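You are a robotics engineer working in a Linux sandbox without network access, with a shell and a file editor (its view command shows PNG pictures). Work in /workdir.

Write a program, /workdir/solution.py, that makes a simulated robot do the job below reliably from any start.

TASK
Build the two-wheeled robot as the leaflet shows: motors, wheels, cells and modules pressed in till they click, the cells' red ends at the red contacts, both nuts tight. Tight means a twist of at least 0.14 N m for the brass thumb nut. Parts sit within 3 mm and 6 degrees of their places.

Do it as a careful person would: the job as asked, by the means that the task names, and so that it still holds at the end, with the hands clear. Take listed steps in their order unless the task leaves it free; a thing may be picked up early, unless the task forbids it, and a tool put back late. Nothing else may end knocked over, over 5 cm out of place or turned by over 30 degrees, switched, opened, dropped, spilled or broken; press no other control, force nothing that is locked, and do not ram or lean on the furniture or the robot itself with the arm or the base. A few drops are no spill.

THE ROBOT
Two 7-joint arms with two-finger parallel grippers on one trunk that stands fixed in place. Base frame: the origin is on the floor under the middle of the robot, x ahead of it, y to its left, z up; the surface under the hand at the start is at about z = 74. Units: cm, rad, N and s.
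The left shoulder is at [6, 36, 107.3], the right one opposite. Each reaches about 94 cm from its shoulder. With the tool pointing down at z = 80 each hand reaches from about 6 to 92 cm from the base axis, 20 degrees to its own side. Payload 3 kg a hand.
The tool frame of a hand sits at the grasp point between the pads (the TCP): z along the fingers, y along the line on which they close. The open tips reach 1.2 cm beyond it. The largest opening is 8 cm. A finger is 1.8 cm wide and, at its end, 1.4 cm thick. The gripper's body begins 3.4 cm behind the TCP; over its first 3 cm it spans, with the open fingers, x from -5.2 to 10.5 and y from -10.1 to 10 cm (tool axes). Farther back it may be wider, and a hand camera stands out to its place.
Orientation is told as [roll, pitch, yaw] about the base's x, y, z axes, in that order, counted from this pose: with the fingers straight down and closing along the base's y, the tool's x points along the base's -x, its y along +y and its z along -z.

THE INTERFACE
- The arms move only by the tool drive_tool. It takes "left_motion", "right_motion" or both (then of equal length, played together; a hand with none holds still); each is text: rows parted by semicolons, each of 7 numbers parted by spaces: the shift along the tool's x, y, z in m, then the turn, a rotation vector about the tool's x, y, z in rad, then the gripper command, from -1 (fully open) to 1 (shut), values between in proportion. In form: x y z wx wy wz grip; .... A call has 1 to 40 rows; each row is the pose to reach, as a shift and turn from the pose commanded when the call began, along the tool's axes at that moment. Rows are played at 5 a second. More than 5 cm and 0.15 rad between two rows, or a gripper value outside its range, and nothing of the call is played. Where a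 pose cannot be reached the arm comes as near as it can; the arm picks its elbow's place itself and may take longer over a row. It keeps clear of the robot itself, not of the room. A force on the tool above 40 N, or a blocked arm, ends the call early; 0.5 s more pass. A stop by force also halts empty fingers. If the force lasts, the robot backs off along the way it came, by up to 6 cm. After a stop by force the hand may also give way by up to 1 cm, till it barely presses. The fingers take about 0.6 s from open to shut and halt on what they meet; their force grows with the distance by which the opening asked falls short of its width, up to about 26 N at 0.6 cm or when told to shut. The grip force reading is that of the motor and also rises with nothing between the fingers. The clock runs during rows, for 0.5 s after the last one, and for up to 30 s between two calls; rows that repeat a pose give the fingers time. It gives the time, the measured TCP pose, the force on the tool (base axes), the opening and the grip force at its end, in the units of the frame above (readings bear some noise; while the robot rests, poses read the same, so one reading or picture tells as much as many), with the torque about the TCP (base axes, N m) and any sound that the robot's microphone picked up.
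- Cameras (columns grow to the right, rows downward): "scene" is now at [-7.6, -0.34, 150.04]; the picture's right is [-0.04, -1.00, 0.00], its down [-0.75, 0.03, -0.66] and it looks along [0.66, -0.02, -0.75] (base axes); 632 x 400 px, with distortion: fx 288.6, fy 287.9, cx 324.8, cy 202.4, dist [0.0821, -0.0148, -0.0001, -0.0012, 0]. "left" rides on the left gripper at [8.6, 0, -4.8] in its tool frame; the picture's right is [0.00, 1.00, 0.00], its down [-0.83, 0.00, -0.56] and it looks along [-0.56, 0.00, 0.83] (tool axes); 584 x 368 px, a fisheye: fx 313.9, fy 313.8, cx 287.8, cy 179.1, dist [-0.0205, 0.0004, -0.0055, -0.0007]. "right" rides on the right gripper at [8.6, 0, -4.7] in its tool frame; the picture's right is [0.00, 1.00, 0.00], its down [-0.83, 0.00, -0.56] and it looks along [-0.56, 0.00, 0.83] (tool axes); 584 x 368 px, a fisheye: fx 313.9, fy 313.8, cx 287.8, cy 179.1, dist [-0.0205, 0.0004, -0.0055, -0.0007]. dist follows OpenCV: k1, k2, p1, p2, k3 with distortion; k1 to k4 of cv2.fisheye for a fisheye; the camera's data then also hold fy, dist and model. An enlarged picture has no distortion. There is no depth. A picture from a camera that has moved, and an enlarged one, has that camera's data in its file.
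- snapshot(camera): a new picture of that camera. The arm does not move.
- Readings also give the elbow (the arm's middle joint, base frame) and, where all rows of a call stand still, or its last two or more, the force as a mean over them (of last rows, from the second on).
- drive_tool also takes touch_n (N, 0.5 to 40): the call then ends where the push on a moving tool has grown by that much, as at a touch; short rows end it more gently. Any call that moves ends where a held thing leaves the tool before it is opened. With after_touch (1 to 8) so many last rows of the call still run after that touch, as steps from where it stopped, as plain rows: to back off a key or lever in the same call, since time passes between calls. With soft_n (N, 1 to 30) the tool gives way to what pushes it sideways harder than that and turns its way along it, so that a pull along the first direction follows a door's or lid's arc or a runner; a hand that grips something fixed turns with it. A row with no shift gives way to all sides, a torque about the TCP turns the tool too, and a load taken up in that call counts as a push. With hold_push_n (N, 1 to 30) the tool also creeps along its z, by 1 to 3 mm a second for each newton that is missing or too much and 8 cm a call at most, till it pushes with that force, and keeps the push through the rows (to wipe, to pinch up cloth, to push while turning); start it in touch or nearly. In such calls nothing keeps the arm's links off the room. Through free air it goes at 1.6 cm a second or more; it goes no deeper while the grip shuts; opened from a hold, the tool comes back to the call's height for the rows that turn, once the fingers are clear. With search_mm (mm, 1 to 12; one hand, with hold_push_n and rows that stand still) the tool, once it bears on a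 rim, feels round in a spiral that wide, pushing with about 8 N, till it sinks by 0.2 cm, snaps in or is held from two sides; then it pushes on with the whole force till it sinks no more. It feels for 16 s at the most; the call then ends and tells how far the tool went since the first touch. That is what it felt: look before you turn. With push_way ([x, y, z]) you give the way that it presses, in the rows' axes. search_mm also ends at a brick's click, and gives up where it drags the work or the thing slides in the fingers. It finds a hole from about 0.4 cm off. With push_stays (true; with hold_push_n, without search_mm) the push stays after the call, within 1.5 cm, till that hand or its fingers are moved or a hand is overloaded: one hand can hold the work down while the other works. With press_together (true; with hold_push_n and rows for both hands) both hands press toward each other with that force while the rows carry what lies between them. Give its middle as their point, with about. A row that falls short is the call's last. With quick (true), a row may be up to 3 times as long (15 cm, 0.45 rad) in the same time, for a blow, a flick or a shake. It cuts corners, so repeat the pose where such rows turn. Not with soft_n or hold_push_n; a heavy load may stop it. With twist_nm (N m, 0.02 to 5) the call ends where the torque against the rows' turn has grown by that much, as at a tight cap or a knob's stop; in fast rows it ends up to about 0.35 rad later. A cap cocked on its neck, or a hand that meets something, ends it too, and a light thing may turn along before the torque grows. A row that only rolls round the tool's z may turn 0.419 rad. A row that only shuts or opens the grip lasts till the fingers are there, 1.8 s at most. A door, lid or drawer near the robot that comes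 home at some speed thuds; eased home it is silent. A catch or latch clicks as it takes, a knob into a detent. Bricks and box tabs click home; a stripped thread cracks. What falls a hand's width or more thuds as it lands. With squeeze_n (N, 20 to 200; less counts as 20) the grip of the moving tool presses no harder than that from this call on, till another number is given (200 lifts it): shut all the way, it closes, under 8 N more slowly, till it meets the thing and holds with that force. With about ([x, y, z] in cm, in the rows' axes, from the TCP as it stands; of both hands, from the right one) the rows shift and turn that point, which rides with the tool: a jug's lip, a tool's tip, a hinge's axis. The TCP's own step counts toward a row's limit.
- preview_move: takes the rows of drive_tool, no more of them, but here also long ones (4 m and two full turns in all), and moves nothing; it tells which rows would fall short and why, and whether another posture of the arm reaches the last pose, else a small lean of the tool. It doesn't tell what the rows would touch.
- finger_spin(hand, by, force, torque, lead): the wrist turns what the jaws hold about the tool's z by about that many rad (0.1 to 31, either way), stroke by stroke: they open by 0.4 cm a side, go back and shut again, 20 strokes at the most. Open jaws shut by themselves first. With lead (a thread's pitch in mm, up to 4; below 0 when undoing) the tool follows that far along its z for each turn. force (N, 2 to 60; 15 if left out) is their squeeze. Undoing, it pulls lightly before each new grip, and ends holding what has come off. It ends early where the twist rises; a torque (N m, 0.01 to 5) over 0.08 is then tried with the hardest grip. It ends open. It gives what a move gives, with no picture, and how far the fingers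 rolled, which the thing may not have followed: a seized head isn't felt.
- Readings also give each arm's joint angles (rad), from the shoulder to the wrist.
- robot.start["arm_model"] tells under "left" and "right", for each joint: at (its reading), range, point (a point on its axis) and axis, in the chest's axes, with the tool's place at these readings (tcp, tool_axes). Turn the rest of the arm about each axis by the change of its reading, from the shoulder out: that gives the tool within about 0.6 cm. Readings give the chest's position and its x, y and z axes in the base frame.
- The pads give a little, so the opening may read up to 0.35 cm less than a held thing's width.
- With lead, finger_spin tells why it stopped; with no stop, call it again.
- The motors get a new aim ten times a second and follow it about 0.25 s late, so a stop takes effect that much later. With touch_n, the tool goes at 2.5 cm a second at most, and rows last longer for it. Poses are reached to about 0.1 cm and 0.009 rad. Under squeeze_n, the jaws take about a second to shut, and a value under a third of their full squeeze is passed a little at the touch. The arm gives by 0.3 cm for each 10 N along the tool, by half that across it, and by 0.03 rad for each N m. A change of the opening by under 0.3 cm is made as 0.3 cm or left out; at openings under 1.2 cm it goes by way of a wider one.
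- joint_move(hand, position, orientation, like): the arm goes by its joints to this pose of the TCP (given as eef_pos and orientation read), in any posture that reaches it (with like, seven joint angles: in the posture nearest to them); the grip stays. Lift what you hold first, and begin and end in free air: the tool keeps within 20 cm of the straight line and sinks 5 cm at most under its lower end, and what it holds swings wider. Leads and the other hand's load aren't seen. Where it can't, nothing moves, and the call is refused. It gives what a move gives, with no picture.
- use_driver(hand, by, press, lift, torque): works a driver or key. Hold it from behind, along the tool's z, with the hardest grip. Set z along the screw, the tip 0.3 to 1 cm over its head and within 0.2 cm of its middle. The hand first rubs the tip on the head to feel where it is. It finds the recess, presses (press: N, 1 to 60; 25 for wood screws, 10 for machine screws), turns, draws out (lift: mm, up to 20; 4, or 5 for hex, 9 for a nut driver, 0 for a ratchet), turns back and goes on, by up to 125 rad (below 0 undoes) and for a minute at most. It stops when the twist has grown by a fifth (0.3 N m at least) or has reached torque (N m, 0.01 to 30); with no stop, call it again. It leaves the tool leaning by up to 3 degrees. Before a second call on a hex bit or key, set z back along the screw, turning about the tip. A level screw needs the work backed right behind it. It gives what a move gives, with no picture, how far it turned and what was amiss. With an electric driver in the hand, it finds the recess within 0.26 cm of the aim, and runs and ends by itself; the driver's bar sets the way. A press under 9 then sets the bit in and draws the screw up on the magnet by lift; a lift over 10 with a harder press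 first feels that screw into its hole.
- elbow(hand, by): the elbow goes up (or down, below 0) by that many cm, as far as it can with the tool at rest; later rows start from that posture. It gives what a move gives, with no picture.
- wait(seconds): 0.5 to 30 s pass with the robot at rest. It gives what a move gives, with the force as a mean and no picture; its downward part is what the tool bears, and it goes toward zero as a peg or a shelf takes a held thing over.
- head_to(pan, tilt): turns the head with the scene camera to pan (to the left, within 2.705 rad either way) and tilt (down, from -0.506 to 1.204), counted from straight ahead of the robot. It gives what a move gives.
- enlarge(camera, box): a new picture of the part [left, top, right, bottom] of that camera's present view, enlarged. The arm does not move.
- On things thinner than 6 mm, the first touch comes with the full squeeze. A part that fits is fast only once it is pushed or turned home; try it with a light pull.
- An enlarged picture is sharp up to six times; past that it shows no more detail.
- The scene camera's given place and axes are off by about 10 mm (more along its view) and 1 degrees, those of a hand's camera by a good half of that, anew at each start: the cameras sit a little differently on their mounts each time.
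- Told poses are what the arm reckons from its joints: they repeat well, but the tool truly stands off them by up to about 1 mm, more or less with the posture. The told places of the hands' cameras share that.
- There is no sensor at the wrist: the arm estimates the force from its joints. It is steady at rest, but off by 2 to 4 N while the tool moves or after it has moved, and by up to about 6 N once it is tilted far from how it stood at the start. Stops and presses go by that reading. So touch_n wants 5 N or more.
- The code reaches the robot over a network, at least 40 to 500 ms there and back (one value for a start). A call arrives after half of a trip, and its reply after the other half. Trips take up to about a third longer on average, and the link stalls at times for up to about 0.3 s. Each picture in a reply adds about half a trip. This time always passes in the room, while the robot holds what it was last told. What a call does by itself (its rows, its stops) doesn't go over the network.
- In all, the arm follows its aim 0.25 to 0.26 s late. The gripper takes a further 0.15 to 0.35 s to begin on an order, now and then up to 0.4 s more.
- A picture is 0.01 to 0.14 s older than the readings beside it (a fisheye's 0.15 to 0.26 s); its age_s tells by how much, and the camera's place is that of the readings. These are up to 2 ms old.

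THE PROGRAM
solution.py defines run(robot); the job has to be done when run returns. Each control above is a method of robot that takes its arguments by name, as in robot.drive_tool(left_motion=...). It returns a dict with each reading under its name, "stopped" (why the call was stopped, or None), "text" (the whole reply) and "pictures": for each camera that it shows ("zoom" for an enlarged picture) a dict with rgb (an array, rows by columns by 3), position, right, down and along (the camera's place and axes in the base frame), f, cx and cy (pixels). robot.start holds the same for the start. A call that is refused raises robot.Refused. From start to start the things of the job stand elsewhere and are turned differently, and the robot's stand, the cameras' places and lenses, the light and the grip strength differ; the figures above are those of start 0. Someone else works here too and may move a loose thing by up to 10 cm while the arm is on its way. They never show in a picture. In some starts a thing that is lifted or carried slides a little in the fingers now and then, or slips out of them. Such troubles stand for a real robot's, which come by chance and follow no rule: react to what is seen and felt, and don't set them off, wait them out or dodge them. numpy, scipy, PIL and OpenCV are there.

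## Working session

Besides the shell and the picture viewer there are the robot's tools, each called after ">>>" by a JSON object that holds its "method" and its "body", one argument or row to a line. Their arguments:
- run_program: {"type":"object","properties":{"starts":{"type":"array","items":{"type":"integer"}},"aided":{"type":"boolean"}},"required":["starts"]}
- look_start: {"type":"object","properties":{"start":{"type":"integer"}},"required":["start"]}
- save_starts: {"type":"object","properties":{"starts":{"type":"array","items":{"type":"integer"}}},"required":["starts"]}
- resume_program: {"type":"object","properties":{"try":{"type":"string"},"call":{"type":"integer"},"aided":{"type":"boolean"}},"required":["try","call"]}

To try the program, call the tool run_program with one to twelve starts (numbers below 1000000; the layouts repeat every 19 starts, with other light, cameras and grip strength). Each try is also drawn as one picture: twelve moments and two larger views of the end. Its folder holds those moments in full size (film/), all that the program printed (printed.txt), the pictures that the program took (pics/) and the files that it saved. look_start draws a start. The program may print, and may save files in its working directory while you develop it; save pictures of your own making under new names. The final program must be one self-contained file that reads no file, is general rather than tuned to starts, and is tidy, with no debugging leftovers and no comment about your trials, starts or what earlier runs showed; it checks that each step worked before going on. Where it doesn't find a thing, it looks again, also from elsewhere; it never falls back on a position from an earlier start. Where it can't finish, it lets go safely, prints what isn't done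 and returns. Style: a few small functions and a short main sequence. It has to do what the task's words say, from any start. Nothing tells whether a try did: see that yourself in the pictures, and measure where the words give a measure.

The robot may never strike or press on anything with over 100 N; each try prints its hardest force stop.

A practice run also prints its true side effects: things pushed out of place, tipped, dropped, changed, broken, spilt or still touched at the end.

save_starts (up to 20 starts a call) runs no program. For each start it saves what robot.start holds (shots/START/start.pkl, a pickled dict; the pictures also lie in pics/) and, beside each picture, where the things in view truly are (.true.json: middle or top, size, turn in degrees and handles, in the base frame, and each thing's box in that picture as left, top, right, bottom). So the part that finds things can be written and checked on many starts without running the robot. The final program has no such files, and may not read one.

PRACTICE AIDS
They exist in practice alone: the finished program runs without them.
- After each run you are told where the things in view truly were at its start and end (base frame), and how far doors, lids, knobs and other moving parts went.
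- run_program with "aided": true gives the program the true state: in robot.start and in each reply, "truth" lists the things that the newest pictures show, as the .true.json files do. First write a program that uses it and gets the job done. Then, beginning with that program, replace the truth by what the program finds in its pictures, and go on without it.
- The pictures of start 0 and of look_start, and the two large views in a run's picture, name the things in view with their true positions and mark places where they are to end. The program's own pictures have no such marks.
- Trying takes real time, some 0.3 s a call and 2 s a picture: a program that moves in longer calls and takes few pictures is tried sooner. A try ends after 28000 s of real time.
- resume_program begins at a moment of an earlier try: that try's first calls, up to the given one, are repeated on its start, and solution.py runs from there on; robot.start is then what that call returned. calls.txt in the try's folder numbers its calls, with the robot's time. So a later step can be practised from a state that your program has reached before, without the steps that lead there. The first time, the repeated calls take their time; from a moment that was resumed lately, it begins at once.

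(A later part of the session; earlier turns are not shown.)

```bash
cd /workdir && cat src/g_find.py src/h_survey.py
```

```text
# ---------------------------------------------------------------- finding things

def evenly_lit(tints, scale):
    """Tints with the slow changes of brightness taken out, as the bare table and mat show them."""
    misses = tints[..., None, :] - TINTS[GROUNDS]
    nearest = np.linalg.norm(misses[..., 1:], axis=-1).argmin(-1)
    miss, light = np.take_along_axis(misses, nearest[..., None, None], -2)[..., 0, :], 0
    for spread in (0.3, 0.12):
        weight = np.exp(-0.5 * (((miss[..., 1:] / 0.04) ** 2).sum(-1) + ((miss[..., 0] - light) / spread) ** 2))
        light = cv2.GaussianBlur(weight * miss[..., 0], (0, 0), 1.5 * scale) / (cv2.GaussianBlur(weight, (0, 0), 1.5 * scale) + 0.02)
    return tints - light[..., None] * np.float32((1, 0, 0))


class Evidence:
    """For each pixel of a view, at half its size: how much better each paint explains it than the table and the known things do."""

    def __init__(self, view, things=()):
        self.view, self.scale = view, view.f / 2 / (view.eye[2] - TABLE)
        tints = evenly_lit(tint(cv2.resize(view.rgb, None, fx=0.5, fy=0.5, interpolation=cv2.INTER_AREA)), self.scale)
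        self.maps = np.array([likeness(tints, paint) for paint in range(len(PAINTS))])
        light, *colour = np.moveaxis((tints[..., None, :] - TINTS[GROUNDS]) / (0.1, 0.045, 0.045), -1, 0)
        shade = np.where(light < 0, np.minimum(light ** 2, 3 + light ** 2 / 9), light ** 2)
        usual, painted = np.exp(-0.5 * (shade + np.square(colour).sum(0))).max(-1), self.painted(things)
        for paint in np.unique(painted[painted != UNKNOWN]):
            usual = np.maximum(usual, self.maps[paint] * self.widened(painted == paint))
        self.maps = np.log((self.maps + 0.05) / (usual + 0.05)).astype(np.float32)
        self.open = np.pad(np.ones(np.subtract(usual.shape, 2), bool), 1)
        self.maps *= self.open

    def painted(self, things):
        """The paint that the things give each pixel."""
        image = np.full(self.maps.shape[1:], UNKNOWN, np.int16)
        solids = [(PAINTS.index(paint), carry(T, points)) for shape, T in things for paint, points in shape.solids]
        for paint, points in sorted(solids, key=lambda solid: solid[1][:, 2].max()):
            pixels = np.clip(self.view.project(points) / 2, -3000, 3000)
            cv2.fillConvexPoly(image, cv2.convexHull(pixels.round().astype(np.int32)), paint)
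        return image

    def widened(self, mask):
        return cv2.dilate(mask.astype(np.uint8), np.ones((int(0.6 * self.scale) | 1,) * 2, np.uint8)) > 0

    def leave_out(self, *things):
        self.open &= ~self.widened(self.painted(things) != UNKNOWN)
        self.maps *= self.open

    def cells(self, points):
        pixels = (self.view.project(points) / 2 + 0.25).astype(int)
        return np.clip(pixels[..., 1], 0, self.open.shape[0] - 1), np.clip(pixels[..., 0], 0, self.open.shape[1] - 1)

    def scores(self, shape, T, shifts, count):
        """The evidence, in square centimetres, for the shape at T moved by each of the shifts."""
        view, middle = self.view, carry(T, shape.middle)
        line = np.linspace(-1, 1, count) * shape.radius
        ahead = unit(middle - view.eye)
        across = unit(np.cross(ahead, view.T[:3, 1]))
        rays = unit(middle - view.eye + line[:, None, None] * across + line[:, None] * np.cross(ahead, across)).reshape(-1, 3)
        depth, paint = shape.cast(T, view.eye, rays)
        hit = paint != UNKNOWN
        rows, columns = self.cells(view.eye + rays[hit] * depth[hit, None] + shifts[:, None])
        return self.maps[paint[hit], rows, columns].sum(-1) * (line[1] - line[0]) ** 2

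    def best(self, shape, poses, reach, steps, count):
        """The likeliest of the poses, each moved up to the reach over the table, and its evidence."""
        shifts = np.array(list(product(*(np.linspace(-far, far, steps) for far in np.broadcast_to(reach, 2)), [0])))
        scores = np.array([self.scores(shape, T, shifts, count) for T in poses])
        which, where = np.unravel_index(scores.argmax(), scores.shape)
        return shifted(poses[which], shifts[where]), scores.max()

    def strength(self, shape, blur):
        """How much the shape's paints stand out, blurred by this share of its size."""
        return cv2.GaussianBlur(np.maximum(self.maps[np.unique(shape.paint)].max(0), 0), (0, 0), blur * shape.radius * self.scale)

    def spots(self, shape, things):
        """Shifts from the table's origin to where the shape's paints stand out, on the table or on one of the things."""
        strength, size, eye = self.strength(shape, 0.25), int(2 * shape.radius * self.scale) | 1, self.view.eye
        peaks = np.argwhere((strength == cv2.dilate(strength, np.ones((size, size), np.uint8))) & (strength > 0.4))
        rays = self.view.rays(peaks[np.argsort(-strength[tuple(peaks.T)])[:6], ::-1] * 2)
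        for ray, depth in zip(rays, cast(things, eye, rays)[0]):
            for level in {TABLE, max(TABLE, eye[2] + depth * ray[2])}:
                x, y, _ = eye + ray * (level + 1.3 - eye[2]) / ray[2]
                if -40 < x < 28 and abs(y) < 52:
                    yield x, y, level - TABLE


def bedded(kind, T):
    """T at the height of the holder that is made for this kind, if it lies over that."""
    for holder, spot, reach, height in BEDS:
        if holder == kind and np.abs(T[:2, 3] - spot).max() < reach:
            return at_height(T, TABLE + height)
    return T


Sighting = namedtuple("Sighting", "score seen kind pose")


def merit(sighting):
    return sighting.score * sighting.seen


def plausible(sighting, others):
    """Whether the colours bear a sighting out, and it reaches neither into the table nor into the other things."""
    shape = SHAPES[sighting.kind]
    points = carry(sighting.pose, np.r_[shape.points, [shape.middle + (0.5, 0, 0)]])
    return (sighting.score > 0.2 * shape.radius ** 2 and points[:, 2].min() > TABLE - 0.4
            and not any(other.holds(carry(inv(T), points), -0.45) for other, T in others))


def overturned(kind, T):
    """T turned by half a turn about each axis of the part's body."""
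    middle = pose(SHAPES[kind].middle * (1, 0, 1))
    return [T @ middle @ pose(turn=np.pi * axis) @ inv(middle) for axis in np.eye(3)]


def recognise(evidence, kind, rough, others, maybe_askew):
    """Refine a rough pose of a resting part, trying the other turns that look alike as well."""
    shape, askew = SHAPES[kind], (0.5, 0.5, 0.5, 0.15, 0.15, 0.15)
    flat = (0.5, 0.5, 0.03, 0.003, 0.003, 0.1 if len(spun(kind, rough)) > 1 else 0.001)
    slacks = [askew] if kind == "deck" else [flat, askew] if maybe_askew else [flat]

    def refined(T):
        T, seen, *_ = surest(*(fit(shape, T, [evidence.view], slack, 0.2 + 0.13 * shape.radius, others, count=500) for slack in slacks))
        return Sighting(evidence.best(shape, [T], 0.05, 3, 60)[1], seen, kind, T)
    found = [refined(bedded(kind, rough))]
    if found[0].seen > 0.25:
        turns = [evidence.best(shape, [T], 0.12, 3, 44) for T in spun(kind, found[0].pose)]
        scores = np.array([score for _, score in turns])
        peaks = (scores > np.roll(scores, 1)) & (scores >= np.roll(scores, -1)) & (scores > 0.8 * scores[0])
        found += [refined(turns[k][0]) for k in np.argsort(-scores) if peaks[k] and k][:3]
    if "motor" in kind and maybe_askew and abs(rough[2, 2]) > 0.9:
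        found.append(refined(overturned(kind, found[0].pose)[0]))
    ALTERNATIVES(found)
    best = max(found, key=merit)
    if kind == "wheel":
        return best._replace(pose=evidence.best(shape, [best.pose, best.pose @ pose(turn=(0, 0, np.pi))], 0, 1, 150)[0])
    return best


def suspects(evidence, kinds, supports, ways):
    """Rough sightings of the kinds in so many of their ways to lie, best first. What is left out meanwhile is passed over."""
    rough = []
    for kind in kinds:
        shape = SHAPES[kind]
        for spot, T in product(evidence.spots(shape, supports), restings(kind)[:ways]):
            found, score = evidence.best(shape, spun(kind, shifted(T, spot)), 0.7 * shape.radius, 15, 18)
            rough.append(Sighting(score, 0, kind, found))
    for sighting in sorted(rough, key=lambda sighting: -sighting.score):
        shape = SHAPES[sighting.kind]
        if evidence.best(shape, [sighting.pose], 0, 1, 18)[1] > max(0.6 * sighting.score, 0.3 * shape.radius ** 2):
            yield sighting


def laid_out(evidence, kinds, others):
    """The parts of the given kinds that a view shows whole, lying the way they are laid out."""
    for _, _, kind, T in suspects(evidence, kinds, (), 1):
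        shape, found = SHAPES[kind], recognise(evidence, kind, T, others, maybe_askew=False)
        whole = evidence.open[evidence.cells(carry(found.pose, shape.wires))].mean()
        LOG(found, whole)
        if found.seen > 0.45 and plausible(found, others):
            evidence.leave_out((shape, found.pose))
            if whole > 0.85:
                yield found


def lattice(reach, steps=3):
    return np.array(list(product(np.linspace(-reach, reach, steps), repeat=3)))


def attitudes(kind):
    """Poses of a part with all sorts of sides downward, those that it can rest on first."""
    axis = 2 if kind == "buzzer" else ROUND_ABOUT.get(kind)
    downs = [unit(way) for way in lattice(1) if way.any()]
    if axis:
        downs = [np.roll((np.cos(angle), np.sin(angle), 0), axis) for angle in np.radians(range(20, 180, 28))]
    return restings(kind) + [lying(kind, down) for down in downs]


def fallen(evidences, kind, near, others):
    """From views of several sides: the sighting of a part near a point that may lie any way round, or None."""
    shape, views = SHAPES[kind], [evidence.view for evidence in evidences]

    def likeliest(poses, reach, count):
        shifts = lattice(reach * shape.radius)
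        scores = [np.mean([evidence.scores(shape, T, shifts, count) for evidence in evidences], 0) for T in poses]
        return sorted((Sighting(s.max(), 0, kind, shifted(T, shifts[s.argmax()])) for s, T in zip(scores, poses)), key=lambda s: -s.score)

    def refined(T):
        for reach in (0.3 + 0.13 * shape.radius, 0.3):
            T, seen, *_ = fit(shape, T, views, (0.5, 0.5, 0.5, 0.3, 0.3, 0.3), reach, others, count=300)
        return likeliest([T], 0, 50)[0]._replace(seen=seen)
    points = near + lattice(shape.radius + 2.5, 41)
    points = points[points[:, 2] > TABLE + 0.5]
    centre = points[np.argmax(sum(np.sqrt(evidence.strength(shape, 0.4))[evidence.cells(points)] for evidence in evidences))]
    rough = likeliest([S for T in attitudes(kind) for S in spun(kind, shifted(T, centre - carry(T, shape.middle)))], 0.18, 18)
    rough = [likeliest([T @ pose(shape.middle, turn) @ pose(-shape.middle) for turn in lattice(0.2)], 0.09, 24)[0] for *_, T in rough[:12]]
    found = [refined(sighting.pose) for sighting in sorted(rough, key=lambda s: -s.score)[:6]]
    found += [refined(T) for T in overturned(kind, max(found, key=merit).pose)]
    best = max((sighting for sighting in found if plausible(sighting, others)), key=merit, default=None)
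    LOG(best or max(found, key=merit), -1)
    return best if best and best.seen > 0.4 else None


def viewpoint(arm, point, yaw, pitch, distance):
    """The hand pose whose camera looks at a point from this far."""
    T = hand_pose(ORIGIN, yaw, pitch)
    camera = T @ arm.camera
    return shifted(T, point - distance * camera[:3, 2] - camera[:3, 3])
# ---------------------------------------------------------------- getting to know the bench

TABLE_HEIGHT = 74.0
CALIBRATION_VIEWS = ((0.9, -0.3, 24), (0, -0.45, 26), (0, 0.4, 20), (-0.9, 0.3, 21), (-1.7, -0.15, 24))
FIRST_SWEEP = ((7, 11), (7, 33), (-20, 33), (-20, 11), (-20, -11), (-20, -33), (7, -33), (7, -11))
SECOND_SWEEP = tuple(product((-5, 15, -28), (0, 22, -22, 44, -44)))


def patch(xs, ys):
    return np.stack(np.meshgrid(xs, ys, [TABLE]), -1).reshape(-1, 3)


def colour_of(view, points):
    pixels = view.project(points)
    return np.median(view.colours(pixels[view.shows(pixels)][None])[0], 0)


def yawed(at, most, count):
    return [pose(at, (0, 0, yaw)) for yaw in np.linspace(-most, most, count)]


def face(bench, arms, point, yaw, pitch, distance):
    """Bring the first of the arms that can do it to look at a point from about this direction. Returns that arm, or None."""
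    for less, arm in product((0, 0.15, 0.3, 0.5), arms):
        T = viewpoint(arm, point, arm.sign * yaw, pitch - less, distance)
        if arm.strain(shifted(T, 2 * arm.outward(T))) < np.inf:
            arm.opening = 8
            try:
                travel(bench, arm, T)
                return arm
            except Trouble:
                park(bench, arm)
    return None


def look_from(bench, arms, point, radius, *direction):
    arm = face(bench, arms, point, *direction)
    return arm and arm.look(point, radius)


def locate_chassis(bench):
    """Roughly where the chassis stands, from the head's camera; both arms take that as their frame."""
    for pan in (0.0, 0.3, -0.3):
        bench.robot.head_to(pan=pan, tilt=0.85)
        picture = bench.robot.enlarge(camera="scene", box=[166, 105, 466, 295])["pictures"]["zoom"]
        ahead = np.array(picture["along"])
        frame = pose(picture["position"] + ahead * (TABLE_HEIGHT - TABLE - picture["position"][2]) / ahead[2])
        view = View(picture, inv(frame) @ camera_pose(picture), 1.0)
        view.rgb /= colour_of(view, patch(np.arange(-25, -10), np.arange(-30, 30)))
        T, score = Evidence(view).best(WORKPLACE, yawed(ORIGIN, 0.15, 3), 25, 51, 70)
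        NOTE("chassis", (frame @ T)[:3, 3], yaw_of(T), score)
        if score > 120:
            for arm in bench.arms:
                arm.frame = frame @ T
            return
    raise Trouble("the chassis was not found")


def calibrate(bench, arm):
    """Learn from views of the chassis how the camera sits, its colour cast and where this arm has the chassis."""
    beside, slack = patch(np.arange(-11, 13), (-10, -8.5, -7, 7, 8.5, 10)), (1, 1, 1, 0.02, 0.02, 0.03)
    sights, tones = [], []
    view = look_from(bench, [arm], ORIGIN, 16, 0, 0, 32)
    if view:
        tone = colour_of(view, beside) / PAINT["mat"]
        view.rgb, arm.white = view.rgb / tone.astype(np.float32), arm.white * tone
        T = fit(CHASSIS, Evidence(view).best(WORKPLACE, yawed(ORIGIN, 0.15, 7), 6, 25, 120)[0], [view], slack, 1.0)[0]
        arm.frame = arm.frame @ pose((*T[:2, 3], 0), (0, 0, yaw_of(T)))
    for direction in CALIBRATION_VIEWS:
        view = look_from(bench, [arm], ORIGIN, 11, *direction)
        if view:
            rough = Evidence(view).best(CHASSIS, [HERE], 1.5, 13, 100)[0]
            T, seen, _, firmness = fit(CHASSIS, fit(CHASSIS, rough, [view], slack, 0.8)[0], [view], slack, 0.2)
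            if seen > 0.5:
                sights.append((view.T, inv(view.T) @ T, firmness))
                tones.append(colour_of(view, beside) / PAINT["mat"])
    if len(sights) < 3:
        raise Trouble(f"the {arm.side} camera does not show the chassis")
    arm.mount, T, miss = solve_mount(sights)
    arm.frame, arm.white = arm.frame @ T, arm.white * np.median(tones, 0)
    NOTE("mount", len(sights), arm.mount[:3, 3], arm.frame[:3, 3], round(miss, 2))


def leaflet_in(view):
    rough = Evidence(view).best(LEAFLET, yawed((19.5, 0, 0), 0.12, 9), (5, 15), 31, 130)[0]
    return fit(LEAFLET, rough, [view], (1, 1, 0.02, 0.002, 0.002, 0.03), 0.8)[:2]


def locate_leaflet(bench):
    for yaw in (0, -0.3):
        view = look_from(bench, bench.arms, (20, 0, 0), 36, yaw, -0.1, 44)
        T, seen = leaflet_in(view) if view else (None, 0)
        NOTE("leaflet", T[:2, 3], np.degrees(yaw_of(T)), seen)
        if seen > 0.35:
            bench.leaflet = T
            return
    raise Trouble("the leaflet was not found")


def evidence_in(bench, arm, view, but=None):
    """What a view shows besides the work, the fingers, the scenery and the other loose parts."""
    loose = [(part.shape, part.pose) for part in bench.parts if not part.placed and part is not but]
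    evidence = Evidence(view, bench.things(but))
    evidence.leave_out(fingers(arm), *bench.scenery(), *loose)
    return evidence


def arms_for(bench, point):
    return sorted(bench.arms, key=lambda arm: -arm.sign * point[1] - 10 * (arm is bench.working))


def inspect(bench, suspect):
    """Look at a rough sighting from close by, from a second side if need be. The best that is seen there, or None."""
    kind, best = suspect.kind, suspect
    middle = carry(suspect.pose, SHAPES[kind].middle)
    for yaw in (0, -1.2, 0.9):
        view = best.seen < 0.55 and look_from(bench, arms_for(bench, middle), middle, SHAPES[kind].radius + 3, yaw, 0.1, 20)
        if view:
            found = fallen(evidence_in(bench, bench.working, view), kind, suspect.pose, around(bench, bench.working, None))
            best = max(best, found, key=lambda sighting: sighting.seen)
            if not best.seen:
                break
    return best if best.seen > 0.42 else None


def search(bench, near=None):
    """Look over the bench until every part is accounted for; first round the point where one was lost."""
    lookouts = [(spot, 0, 0.2) for spot in FIRST_SWEEP] + [(spot, -0.6, 0) for spot in SECOND_SWEEP]
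    if near is not None:
        lookouts.sort(key=lambda lookout: np.linalg.norm(lookout[0] - near[:2]))
        lookouts[:0] = [(near[:2], 0, 0.2), (near[:2], -0.8, 0)]
    for count, (spot, yaw, pitch) in enumerate(lookouts):
        view = bench.missing() and look_from(bench, arms_for(bench, spot), (*spot, TABLE), 16, yaw, pitch, 34)
        if not view:
            continue
        evidence, others = evidence_in(bench, bench.working, view), around(bench, bench.working, None)
        if near is None and count < len(FIRST_SWEEP):
            for found in laid_out(evidence, bench.missing(), others):
                bench.add(found)
        else:
            for suspect in islice(suspects(evidence, bench.missing(), others, tumbled=True), 3):
                evidence.leave_out((SHAPES[suspect.kind], suspect.pose))
                bench.add(suspect.kind in bench.missing() and inspect(bench, suspect))


def survey(bench):
    for arm in bench.arms:
        arm.frame = pose((66, 0, TABLE_HEIGHT - TABLE))
        park(bench, arm)
    locate_chassis(bench)
    for arm in reversed(bench.arms):
        calibrate(bench, arm)
    locate_leaflet(bench)
    search(bench)
```

```bash
cd /workdir && cat src/i_steps.py dev/d1.py dev/cfg.py build.py
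```

```text
# ---------------------------------------------------------------- measuring from close by

def sight(bench, arm, part):
    """Measure a loose part anew."""
    evidence = evidence_in(bench, arm, arm.look(part.middle, part.shape.radius + 1.5), but=part)
    rough = evidence.best(part.shape, spun(part.kind, part.pose, range(-30, 31, 10)), 1.0, 11, 30)[0]
    found = recognise(evidence, part.kind, rough, around(bench, arm, part), maybe_askew=True)
    if found.seen < 0.4:
        raise Trouble("it is not where it was")
    part.pose = found.pose


def measure(bench, arm, part, expected, *other_guesses):
    """From one picture: the fit of a part near its expected pose, and how far the work under it is displaced."""
    decks = [(p.shape, p.pose) for p in bench.parts if p.kind == "deck" and p.placed]
    base, at = (decks or [(CHASSIS, HERE)])[0]
    view, others = arm.look(carry(expected, part.shape.middle), max(part.shape.radius + 1.5, 4.5)), around(bench, arm, part, base)

    def fitted(guess, slack, reach):
        return fit(part.shape, guess, [view], slack, reach, others + [(base, at)], arm.pose[:3, :3], 600)
    found = surest(fitted(expected, (0.05, 0.05, 0.04, 0.002, 0.002, 0.003), 0.2),
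                   *(fitted(guess, (0.3, 0.1, 0.3, 0.02, 0.1, 0.02), 0.5) for guess in (expected, *other_guesses)))
    work = fit(base, at, [view], (0.15, 0.15, 0.1, 0.003, 0.003, 0.01), 0.25, others + [(part.shape, found.pose)])
    return found, work.pose @ inv(at)


def measure_hold(bench, arm):
    """Learn how the load sits in the fingers, where it may have slid. Returns how far the work is displaced."""
    slid = [shifted(arm.pose @ pose(turn=(0, tilt, 0)) @ inv(arm.hold), -sunk * UP) for sunk, tilt in product((0, 0.7, 1.4), (0, -0.3, 0.3))]
    found, shift = measure(bench, arm, arm.load, *slid)
    if found.seen < 0.25 or arm.width < 0.5:
        raise Trouble("it is not seen in the fingers")
    arm.hold = inv(found.pose) @ arm.pose
    return shift


def apart(A, B, distance, angle):
    miss = offset(A, B)
    return np.linalg.norm(miss[:3]) > distance or np.linalg.norm(miss[3:]) > angle


# ---------------------------------------------------------------- taking and putting down

def take(bench, plan):
    """Grip and lift the planned part. False if a close look has made the plan out of date."""
    arm, part, planned = plan.arm, plan.part, plan.part.pose
    arm.opening = min(8, plan.grasp.width + 2 * plan.gap)
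    travel(bench, arm, shifted(plan.pick, 5.5 * UP))
    sight(bench, arm, part)
    if apart(planned, part.pose, 0.4, 0.06):
        return False
    pick = part.pose @ inv(planned) @ plan.pick
    arm.move(shifted(pick, 2.5 * UP))
    if not arm.move(pick, 0.5, touch_n=10) and not arm.near(pick, 0.3):
        raise Trouble("the fingers met something")
    arm.settle(pick, 0.08)
    hold = plan.grasp.pose @ inv(pick) @ arm.pose
    if not -0.4 < arm.grip(0) - plan.grasp.width < 0.25 + (plan.gap > 1):
        raise Trouble("it was not gripped as meant")
    arm.load, arm.hold = part, hold
    if not arm.move(shifted(pick, 2.5 * UP), 0.6):
        raise Trouble("it did not come up")
    return True


def bring(bench, arm, place, short):
    """Carry the load to a little short of a place, and make sure that the hand still finds room there."""
    hold = arm.hold
    travel(bench, arm, shifted(place @ hold, short))
    measure_hold(bench, arm)
    if apart(hold, arm.hold, 0.3, 0.08):
        if not hand_choices(bench.relief(but=arm.load), place[None], Grasp(arm.hold, arm.width, 0), (0.25,), 0):
            raise Trouble("it has slid too far in the fingers")


def let_go(arm):
    if arm.load:
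        arm.lose_load()
    arm.grip(arm.width + 0.6)
    arm.move(shifted(arm.pose, 3 * UP), 0.75)


def set_down(bench, arm, place):
    """Lower the load until it rests at about this pose."""
    part = arm.load
    bring(bench, arm, place, 2 * UP)
    arm.move(shifted(place @ arm.hold, 0.8 * UP))
    arm.move(shifted(place @ arm.hold, -0.1 * UP), 0.2, touch_n=6)
    let_go(arm)
    part.pose = place


def release(bench):
    """Free the working hand: what it still holds is laid on a free spot, or failing that lowered where it is."""
    arm = bench.working
    if arm and arm.load:
        part = arm.load
        place = shifted(part.pose, free_spot(bench, part) - part.middle)
        try:
            return set_down(bench, arm, shifted(place, UP * (TABLE - carry(place, part.shape.points)[:, 2].min())))
        except Trouble:
            with suppress(Trouble):
                arm.move(at_height(arm.pose, TABLE + 2), 0.5, touch_n=6)
    if arm:
        let_go(arm)


# ---------------------------------------------------------------- mounting

def line_up(bench, arm, goal):
    """Hold the load just outside its seat. Returns the hand's pose for the seated part."""
    kind, shift = arm.load.kind, HERE
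    ahead = -way_in(kind, goal) * (ENTRY.get(kind, 0.7) + 0.45)
    hover, let_go_at = shifted(goal, ahead), shifted(goal, UP * LET_GO.get(kind, 0))
    bring(bench, arm, let_go_at, hover[:3, 3] - let_go_at[:3, 3] + 1.5 * UP)
    if not arm.move(hover @ arm.hold, 0.5, touch_n=10):
        raise Trouble("something is in its way")
    for _ in range(4):
        arm.settle(shift @ hover @ arm.hold, 0.06)
        shift = measure_hold(bench, arm)
        if not apart(arm.pose @ inv(arm.hold), shift @ hover, 0.2, 0.03):
            arm.settle(shift @ hover @ arm.hold)
            return shift @ goal @ arm.hold
    raise Trouble("it could not be lined up")


def short_of(arm, end, way):
    return offset(arm.pose, end)[:3] @ way


def slide_in(arm, end, way, beyond):
    """Go along the way until the part bears; where it meets a rim early, feel for the hole."""
    arm.move(shifted(end, beyond * way), 0.2, touch_n=8)
    if short_of(arm, end, way) > 0.4:
        arm.drive([arm.pose] * 10, hold_push_n=10, search_mm=3, push_way=(way @ arm.pose[:3, :3]).tolist())
        arm.move(shifted(end, beyond * way + np.cross(way, np.cross(offset(end, arm.pose)[:3], way))), 0.2, touch_n=6)
    if short_of(arm, end, way) > 0.4 and not arm.clicked:
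        arm.move(shifted(arm.pose, -1.2 * way), 0.4)
        raise Trouble("it does not go in")


def push(arm, way, force):
    """Press along the way, unless a click has been heard. The aim is slanted to undo the arm's sideways give."""
    outward = unit(arm.outward(arm.pose) * (1, 1, 0))
    aim = way + 0.4 * (outward @ way * UP + UP @ way * outward)
    if not arm.clicked:
        arm.move(shifted(arm.pose, (0.8 + force / 20) * aim), 0.15, touch_n=force)


def press(bench, part, goal):
    """Press a part home with the shut fingertips of either hand."""
    way, relief = way_in(part.kind, goal), bench.relief(but=part)
    tips = [Grasp(hand_pose(PRESS_AT[part.kind], yaw), 0.0, 0) for yaw in np.radians((90, 270) if part.kind == "wheel" else range(0, 360, 90))]
    choices = sorted((c for tip in tips for c in hand_choices(relief, goal[None], tip, (0,), 0.1)), key=lambda choice: choice[0])
    for arm in sorted(bench.arms, key=lambda arm: arm is not bench.working):
        choice = best_reached(arm, choices)
        if choice:
            arm.opening = 0
            travel(bench, arm, shifted(choice[1], -1.2 * way))
            arm.settle(shifted(choice[1], -1.0 * way))
            arm.move(shifted(choice[1], 0.4 * way), 0.25, touch_n=8)
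            for force in (22, 34):
                push(arm, way, force)
            arm.move(shifted(choice[1], -1.0 * way), 0.5)
            arm.opening = 4
            arm.move(shifted(arm.pose, 3 * UP), rest=3)
            return
    raise Trouble("no hand finds room to press it home")


def bears_twist(arm):
    """Turn the nut on with the hardest grip till the fingers slip, and let go. Whether it bore more than counts as tight."""
    start = arm.pose @ pose(turn=(0, 0, min(0, arm.roll_left() - 0.9)))
    turns = [start @ pose(turn=(0, 0, angle)) for angle in np.arange(0.04, 0.7, 0.04)]
    arm.settle(start, 0.1)
    arm.grip(0)
    bore = not arm.drive(turns[:12], twist_nm=TIGHT + 0.04)
    arm.move(turns[-1])
    arm.grip(arm.width + 0.9)
    arm.move(start)
    return bore


def screw_on(arm, end):
    """Run a nut down its stud and tighten it."""
    arm.move(end, 0.15, touch_n=6)
    height = short_of(arm, end, -UP)
    NOTE("nut height", height)
    if abs(height - 0.6) > 0.3:
        arm.move(shifted(arm.pose, 1.2 * UP), 0.4)
        raise Trouble("it does not meet the thread")
    arm.load = None
    for _ in range(8):
        arm.reply = arm.robot.finger_spin(hand=arm.side, by=14 if height > 0.05 else 5, force=15, torque=0.18, lead=0.7)
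        height -= 0.1 * arm.reply["fingers rolled"] / (2 * np.pi)
        seated, arm.opening = arm.reply["stopped"] or height < -0.05, arm.width
        arm.settle(pose(end[:3, 3] + (max(height, 0) + 0.1) * UP, arm.pose[:3, :3]), 0.06)
        if seated and height < 0.2:
            bore = [bears_twist(arm) for _ in range(3)]
            NOTE("twist", bore, height)
            if sum(bore) >= 2:
                return
    raise Halt("a nut does not get tight")


def insert(bench, plan, goal):
    """Bring the held part into its seat and let go of it."""
    arm, kind, seat = plan.arm, plan.part.kind, shifted(plan.put, -UP * LET_GO.get(plan.part.kind, 0))
    end, way = line_up(bench, arm, seat), way_in(kind, seat)
    if kind == "nut":
        screw_on(arm, end)
    elif kind in ("cell", "spacer", "deck"):
        slide_in(arm, shifted(end, UP * LET_GO.get(kind, 0)), way, 0.0)
    else:
        slide_in(arm, end, way, 0.4)
        NOTE("short", short_of(arm, end, way))
        push(arm, way, 22)
    let_go(arm)
    plan.part.pose = goal


def height_in_seat(bench, part, goal):
    """How far a part stands out of its seat; infinite if it is not in it. A view that says no is checked from elsewhere."""
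    way, middle = way_in(part.kind, goal), carry(goal, part.shape.middle)
    arms = sorted(bench.arms, key=lambda arm: arm is not bench.working)
    for yaw in (None, 0.9, -0.9):
        arm = bench.working if yaw is None else face(bench, arms, middle, yaw, -0.1, 18)
        if arm:
            found, shift = measure(bench, arm, part, goal, shifted(goal, -0.5 * way))
            height = offset(found.pose, shift @ goal)[:3] @ way
            NOTE("check", part.kind, offset(shift @ goal, found.pose) * (1, 1, 1, 57, 57, 57), round(found.seen, 2), bench.clicked)
            if found.seen > 0.33 and height < 0.9 and not apart(shifted(found.pose, height * way), shift @ goal, 0.25, 0.1 + 0.2 * abs(height)):
                return height
    return np.inf


def secure(bench, part, goal):
    """Whether a part sits in its place; one that has to click and has not yet is pressed home."""
    if part.kind not in PRESS_AT:
        return height_in_seat(bench, part, goal) < 0.25
    for _ in range(2):
        if not bench.clicked and height_in_seat(bench, part, goal) < 0.9:
            press(bench, part, goal)
    return bench.clicked


# ---------------------------------------------------------------- the job

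def find_again(bench, part):
    bench.parts.remove(part)
    search(bench, part.middle)


def attempt(bench, plan, goal):
    """Carry out a plan. Whether its part now sits at the goal."""
    if not take(bench, plan):
        return False
    if not plan.direct:
        set_down(bench, plan.arm, plan.put)
        if uprightness(plan.part.kind, -plan.put[2, :3]) < 0.999:
            find_again(bench, plan.part)
        return False
    insert(bench, plan, goal)
    if not secure(bench, plan.part, goal):
        raise (Halt if plan.part.kind == "nut" else Trouble)("it does not sit in its place")
    return True


def recover(bench, plan, goal):
    """Free the hand and find the plan's part again, or all loose parts if things keep going wrong. Whether it is at its goal after all."""
    release(bench)
    if plan and plan.direct and np.linalg.norm(plan.part.pose[:3, 3] - goal[:3, 3]) < 8 and secure(bench, plan.part, goal):
        return True
    if plan and (bench.failures["left"] + bench.failures["right"]) % 3:
        find_again(bench, plan.part)
    else:
        bench.parts = [part for part in bench.parts if part.placed]
        search(bench)
    return False


def do_step(bench, kind, goal):
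    """Get one part to its place, starting afresh whenever something goes wrong."""
    bench.begin_step()
    plan, troubled = None, False
    for _ in range(20):
        try:
            if troubled and recover(bench, plan, goal):
                break
            plan, troubled = plan_for(bench, kind, goal), False
            if plan is None:
                raise Trouble("no hand finds room to take it" if bench.loose(kind) else "it is not found")
            PLANNED(bench, plan)
            if attempt(bench, plan, goal):
                break
        except Trouble as trouble:
            print(f"{kind}: {trouble}")
            bench.failures.update((plan.arm.side, id(plan.grasp)) if plan else ())
            troubled = True
    else:
        raise Halt(f"the {kind} could not be mounted")
    plan.part.pose, plan.part.placed = goal, True


def run(robot):
    bench, remaining = Bench(robot), list(STEPS)
    try:
        survey(bench)
        while remaining:
            do_step(bench, *remaining[0])
            remaining.pop(0)
    except (Halt, Trouble, robot.Refused) as trouble:
        print(f"Stopped: {trouble}. Not done: {', '.join(kind for kind, _ in remaining)}.")
        release(bench)
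    if bench.working:
        park(bench, bench.working)
import sys,pickle,re,time,traceback,builtins
np.set_printoptions(precision=2,suppress=True,linewidth=200)
exec(open('/workdir/dev/cfg.py').read())
LOGF=open('log.txt','w'); LOOKS=[]; R=[None]; B=[None]
def NOTE(*a): builtins.print(f'[{R[0].n} {R[0].time:.0f}s]',*a,file=LOGF,flush=True)
def print(*a): NOTE('PRINT',*a); builtins.print(f'[{R[0].n} {R[0].time:.0f}s]',*a)
TNAME={'yellow motor':'yellow','blue motor':'blue','wheel':'wheel','cell':'cell','spacer':'spacer','deck':'deck','nut':'nut','screen':'screen','driver':'driver m','buzzer':'buzzer','sensor':'sensor','controller':'controller'}
def TRUTH(kind,at):
    th=R[0].last.get('truth'); th=(th.get('things') if isinstance(th,dict) else th) or []
    c=[(carry(inv(B[0].working.frame),t['centre']),t) for t in th if TNAME[kind] in t['name']]
    if not c: return 'no truth'
    m,t=min(c,key=lambda c:np.linalg.norm(c[0]-at)); return f"truth {m} tilt {t.get('tilt')} yaw {t.get('yaw')}"
def LOG(f,whole):
    if whole<0:
        m=carry(f.pose,SHAPES[f.kind].middle); NOTE('   FALLEN',f.kind,m,'up',f.pose[2,:3],f'yaw {np.degrees(yaw_of(f.pose)):.0f} seen {f.seen:.2f} q {f.score/SHAPES[f.kind].radius**2:.2f}',TRUTH(f.kind,m)); return
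    if f.seen>0.3: NOTE('   cand',f.kind,carry(f.pose,SHAPES[f.kind].middle),f'up {f.pose[2,2]:.2f} seen {f.seen:.2f} q {f.score/SHAPES[f.kind].radius**2:.2f} whole {whole:.2f}')
def ALTERNATIVES(found):
    if len(found)>1 and sys._getframe(2).f_code.co_name in('sight','laid_out'): NOTE('   alt',found[0].kind,[(round(np.degrees(yaw_of(f.pose))),round(float(f.score),1),round(float(f.seen),2)) for f in found])
def FOUND(b,f): pass
def lean(T): return round(np.degrees(np.arccos(-T[2,2].clip(-1,1))))
def PLANNED(b,p): NOTE('plan',p.part.kind,p.part.middle,p.part.pose[2,:3],f'gc {p.grasp.cost:.1f}',p.arm.side,f'cost {p.cost:.1f}','direct' if p.direct else 'relay','w',p.grasp.width,'gap',p.gap,'leans',lean(p.pick),lean(p.put@p.grasp.pose))
class Proxy:
    def __init__(s,robot,n):
        s._r=robot; s.start=robot.start; s.Refused=robot.Refused; s.n=n; s.time=robot.start['time']; s.last=robot.start
    def __getattr__(s,name):
        if name.startswith('_'): raise AttributeError(name)
        f=getattr(s._r,name)
        def call(**kw):
            if s.n>MAXCALLS: raise SystemExit('too many calls')
            s.n+=1; r=f(**kw); s.time=r.get('time',s.time); s.last=r
            if name not in('enlarge','snapshot','head_to'):
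                extra=[l for l in r['text'].split('\n') if l and not l.startswith(('left_','right_','time','chest','head','left joints','right joints','stopped','stops so far'))]
                opts={k:v for k,v in kw.items() if not k.endswith('_motion') and k not in('push_way','like')}
                if extra or r['stopped'] or (opts and opts.get('touch_n')!=10):
                    side=kw.get('hand') or ('left' if 'left_motion' in kw else 'right')
                    NOTE(f'     {name.replace("drive_tool","")} {opts} pos',r[side+'_eef_pos'],'F',r[side+'_wrist_force'],'w',r[side+'_grip_width'],'|',re.sub(r'stopped in row (\d+) .*as much as was asked.*',r'touch\1',r['stopped'] or '')[:300],'|',' / '.join(extra)[:400])
            return r
        return call
_look=Arm.look
def look(self,point,radius):
    v=_look(self,point,radius); th=R[0].last.get('truth'); th=th.get('things') if isinstance(th,dict) else th
    LOOKS.append(dict(call=R[0].n,by=sys._getframe(1).f_code.co_name,side=self.side,T=v.T,f=v.f,c=v.centre,white=self.white.copy(),hand=self.pose,width=self.width,frame=self.frame,truth=th,leaflet=B[0].leaflet,point=np.array(point),parts=[(p.kind,p.pose,p.placed) for p in B[0].parts],load=self.load and (self.load.kind,self.hold)))
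    return v
Arm.look=look
_fit=fit; NAMES={id(v):k for k,v in SHAPES.items()}; NAMES[id(CHASSIS)]='chassis'; FITS=[]
def fit(shape,guess,views,slack,reach=0.4,others=(),axes=np.eye(3),count=900):
    r=_fit(shape,guess,views,slack,reach,others,axes,count); n=NAMES.get(id(shape),'x'); T,seen=r[:2]
    FITS.append(dict(name=n,T=T,guess=guess,seen=seen,call=R[0].n))
    return r
_measure=measure
def measure(bench,arm,part,expected,*o):
    found,shift=_measure(bench,arm,part,expected,*o); d=offset(expected,found.pose)*[1,1,1,57,57,57]
    NOTE('     meas',part.kind,d,f'seen {found.seen:.2f} sup {found.support:.0f} work',offset(HERE,shift)[[0,1,2,5]]*[1,1,1,57],'SLID' if np.linalg.norm(d[:3])>0.3 or np.linalg.norm(d[3:])>3 else ''); return found,shift
_sight=sight
def sight(bench,arm,part):
    was=part.pose
    try: _sight(bench,arm,part)
    finally: NOTE('  sight',part.kind,offset(was,part.pose)*[1,1,1,57,57,57],round(max([f['seen'] for f in FITS if f['call']==R[0].n]+[0]),2))
KEYS=('frame','mount','white','opening','home','camera','lens'); MODEL=[None]
_do_step=do_step
def do_step(bench,kind,goal):
    k=sum(p.placed for p in bench.parts)
    pickle.dump(dict(arms=[{n:getattr(a,n) for n in KEYS} for a in bench.arms],parts=[(p.kind,p.pose,p.placed) for p in bench.parts],working=bench.working and bench.working.side,leaflet=bench.leaflet,model=MODEL[0],call=R[0].n),open(f'st_{k}.pkl','wb'))
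    NOTE(f'STEP {k} {kind} at call {R[0].n}')
    if k>=UNTIL: raise Halt('until')
    DROPS[0]=CHAOS and RNG.random()<CHAOS
    try: _do_step(bench,kind,goal)
    except Halt as h:
        if not CHAOS or kind in('spacer','deck','yellow motor','blue motor'): raise
        print('SKIPPED',kind,h); release(bench)
        for p in bench.loose(kind)[:1]: bench.parts.remove(p)
        p=Part(kind,goal); p.placed=True; bench.parts.append(p)
DROPS=[False]; RNG=np.random.default_rng(); _bring=bring
def bring(bench,arm,place,short):
    if DROPS[0]:
        DROPS[0]=False; u=RNG.random(); A,G=arm.pose,shifted(place@arm.hold,short); f=RNG.uniform(0.2,0.8) if u<0.7 else RNG.uniform(0.85,1)
        path=next(sweeps(A,G,2.5)); T=at_height(path[int(f*(len(path)-1))],max(G[2,3],7.5)+0.5)
        if u<0.35: T=T@pose(turn=(0,RNG.uniform(-0.6,0.6),0))
        travel(bench,arm,T); NOTE('DROP',arm.load.kind,f'u {u:.2f} f {f:.2f}',T[:3,3])
        arm.lose_load(); arm.opening=min(8,arm.width+1.5)
        arm.move(shifted(T,unit((G[:3,3]-A[:3,3])*(1,1,0))*(5 if u<0.7 else 0.5)),1.7)
        raise Trouble('dropped on purpose')
    _bring(bench,arm,place,short)
_Bench=Bench
def Bench(robot):
    if FROM is None: MODEL[0]=robot.start['arm_model']; B[0]=_Bench(robot); return B[0]
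    S=STATE; robot.start=dict(robot.start); MODEL[0]=robot.start['arm_model']=S['model']; robot.start['pictures']={s:a['lens'] for s,a in zip(('left','right'),S['arms'])}
    b=B[0]=_Bench(robot); b.leaflet=S['leaflet']
    for a,d in zip(b.arms,S['arms']):
        a.__dict__.update(d)
        if a.side==S['working']: b.working=a
    for kind,T,pl in S['parts']: b.parts.append(Part(kind,T)); b.parts[-1].placed=pl
    return b
if FROM is not None:
    STATE=pickle.load(open(f'/workdir/runs/{FROM[0]}/st_{FROM[1]}.pkl','rb')); survey=lambda b:None
    _do=do_step; SKIP=[FROM[1]]
    def do_step(bench,kind,goal):
        if SKIP[0]: SKIP[0]-=1; return
        _do(bench,kind,goal)
_run=run
def run(robot):
    R[0]=Proxy(robot,STATE['call'] if FROM else 0)
    try: _run(R[0])
    except SystemExit: print('too many calls')
    except Exception: NOTE(traceback.format_exc()); raise
    finally: pickle.dump(dict(looks=LOOKS,fits=FITS),open('looks.pkl','wb'))
FROM=None; UNTIL=16; MAXCALLS=2500; CHAOS=0.8
import sys,glob
src=''.join(open(f).read().rstrip('\n')+'\n\n\n' for f in sorted(glob.glob('/workdir/src/[a-z]_*.py'))).rstrip('\n')+'\n'
open('/workdir/dev/sol.py','w').write(src)
if len(sys.argv)>1:
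    if sys.argv[1]!='final': src+='\n\n'+open(f'/workdir/dev/{sys.argv[1]}.py').read()
    open('/workdir/solution.py','w').write(src)
print(src.count('\n'),'lines')
```

```bash
cd /workdir && cat dev/t10.py dev/t_plan.py && ls runs | tail -20
```

```text
from tr import *
import sol
TN={'yellow motor':'yellow','blue motor':'blue','driver':'driver m'}
def groups(run):
    Ls=looks(run)['looks']; log=open(f'/workdir/runs/{run}/log.txt').read().split('\n')
    F={int(l[1:].split()[0]):l.split('FALLEN ')[1].split(' [')[0] for l in log if 'FALLEN' in l}
    G=[]
    for L in Ls:
        if L['call'] in F:
            if G and np.allclose(G[-1][1][0]['point'],L['point']) and len(G[-1][1])<3: G[-1][1].append(L)
            else: G.append((F[L['call']],[L]))
    return G
def test(run,kind,Ls):
    b=bench_at(run,0); L=Ls[0]; b.parts=[Part(k,T) for k,T,p in L['parts']]
    for q,(k,T,p) in zip(b.parts,L['parts']): q.placed=p
    evs=[]; t=time.time()
    for L in Ls:
        class A: width=L['width']; pose=L['hand']
        evs.append(evidence_in(b,A,view_of(run,L)))
    got=[]; sol.LOG=lambda f,w:got.append(f)
    ok=fallen(evs,kind,L['point'],b.things()); f=got[0]; m=carry(f.pose,SHAPES[kind].middle*(1,0,1))
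    tr=[(carry(inv(L['frame']),x['centre']),x) for x in L['truth'] if TN.get(kind,kind) in x['name']]
    c,x=min(tr,key=lambda c:np.linalg.norm(c[0]-m)) if tr else (m*0,{})
    print(run[4:],L['call'],kind,len(Ls),'OK ' if ok else 'no ',f'seen {f.seen:.2f} q {f.score/SHAPES[kind].radius**2:.2f}',m.round(1),'err',(m-c).round(1),'up',f.pose[2,:3].round(2),'tilt',x.get('tilt'),f'{time.time()-t:.0f}s',flush=True)
    return evs,f
if __name__=='__main__':
    for run in sys.argv[1:]:
        G=[g for g in groups(run) if len(g[1])>1]; 
        for kind,Ls in G[:5]: test(run,kind,Ls)
from tr import *
for s in map(int,sys.argv[1:]):
    b=bench_of(s); out=[]; t0=time.time()
    for kind,goal in STEPS:
        for k in range(3):
            p=plan_for(b,kind,goal)
            if p is None: q=b.loose(kind)[0]; out.append(kind+f':NONE{q.pose[:2,3].round()}'); q.pose=goal; q.placed=True; break
            b.working=p.arm; put=p.put@p.grasp.pose; le=lambda T:int(round(np.degrees(np.arccos(-T[2,2].clip(-1,1)))))
            if p.cost>2.5 or le(p.pick)+le(put): out.append(f"{kind[:6]}{'' if p.direct else '~'}:{p.arm.side[0].upper()}{p.cost:.1f}"+(f"({le(p.pick)},{le(put)})" if le(p.pick)+le(put) else ''))
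            p.part.pose=goal if p.direct else p.put
            if p.direct: p.part.placed=True; break
    print(s,f'{time.time()-t0:.0f}s',' '.join(out),flush=True)
019_start1
020_start1
021_start9
022_start2
022_start3
022_start4
022_start5
022_start6
022_start7
022_start8
022_start9
023_start4
024_start8
025_start5
026_start0
026_start1
026_start10
026_start11
026_start12
026_start13
```

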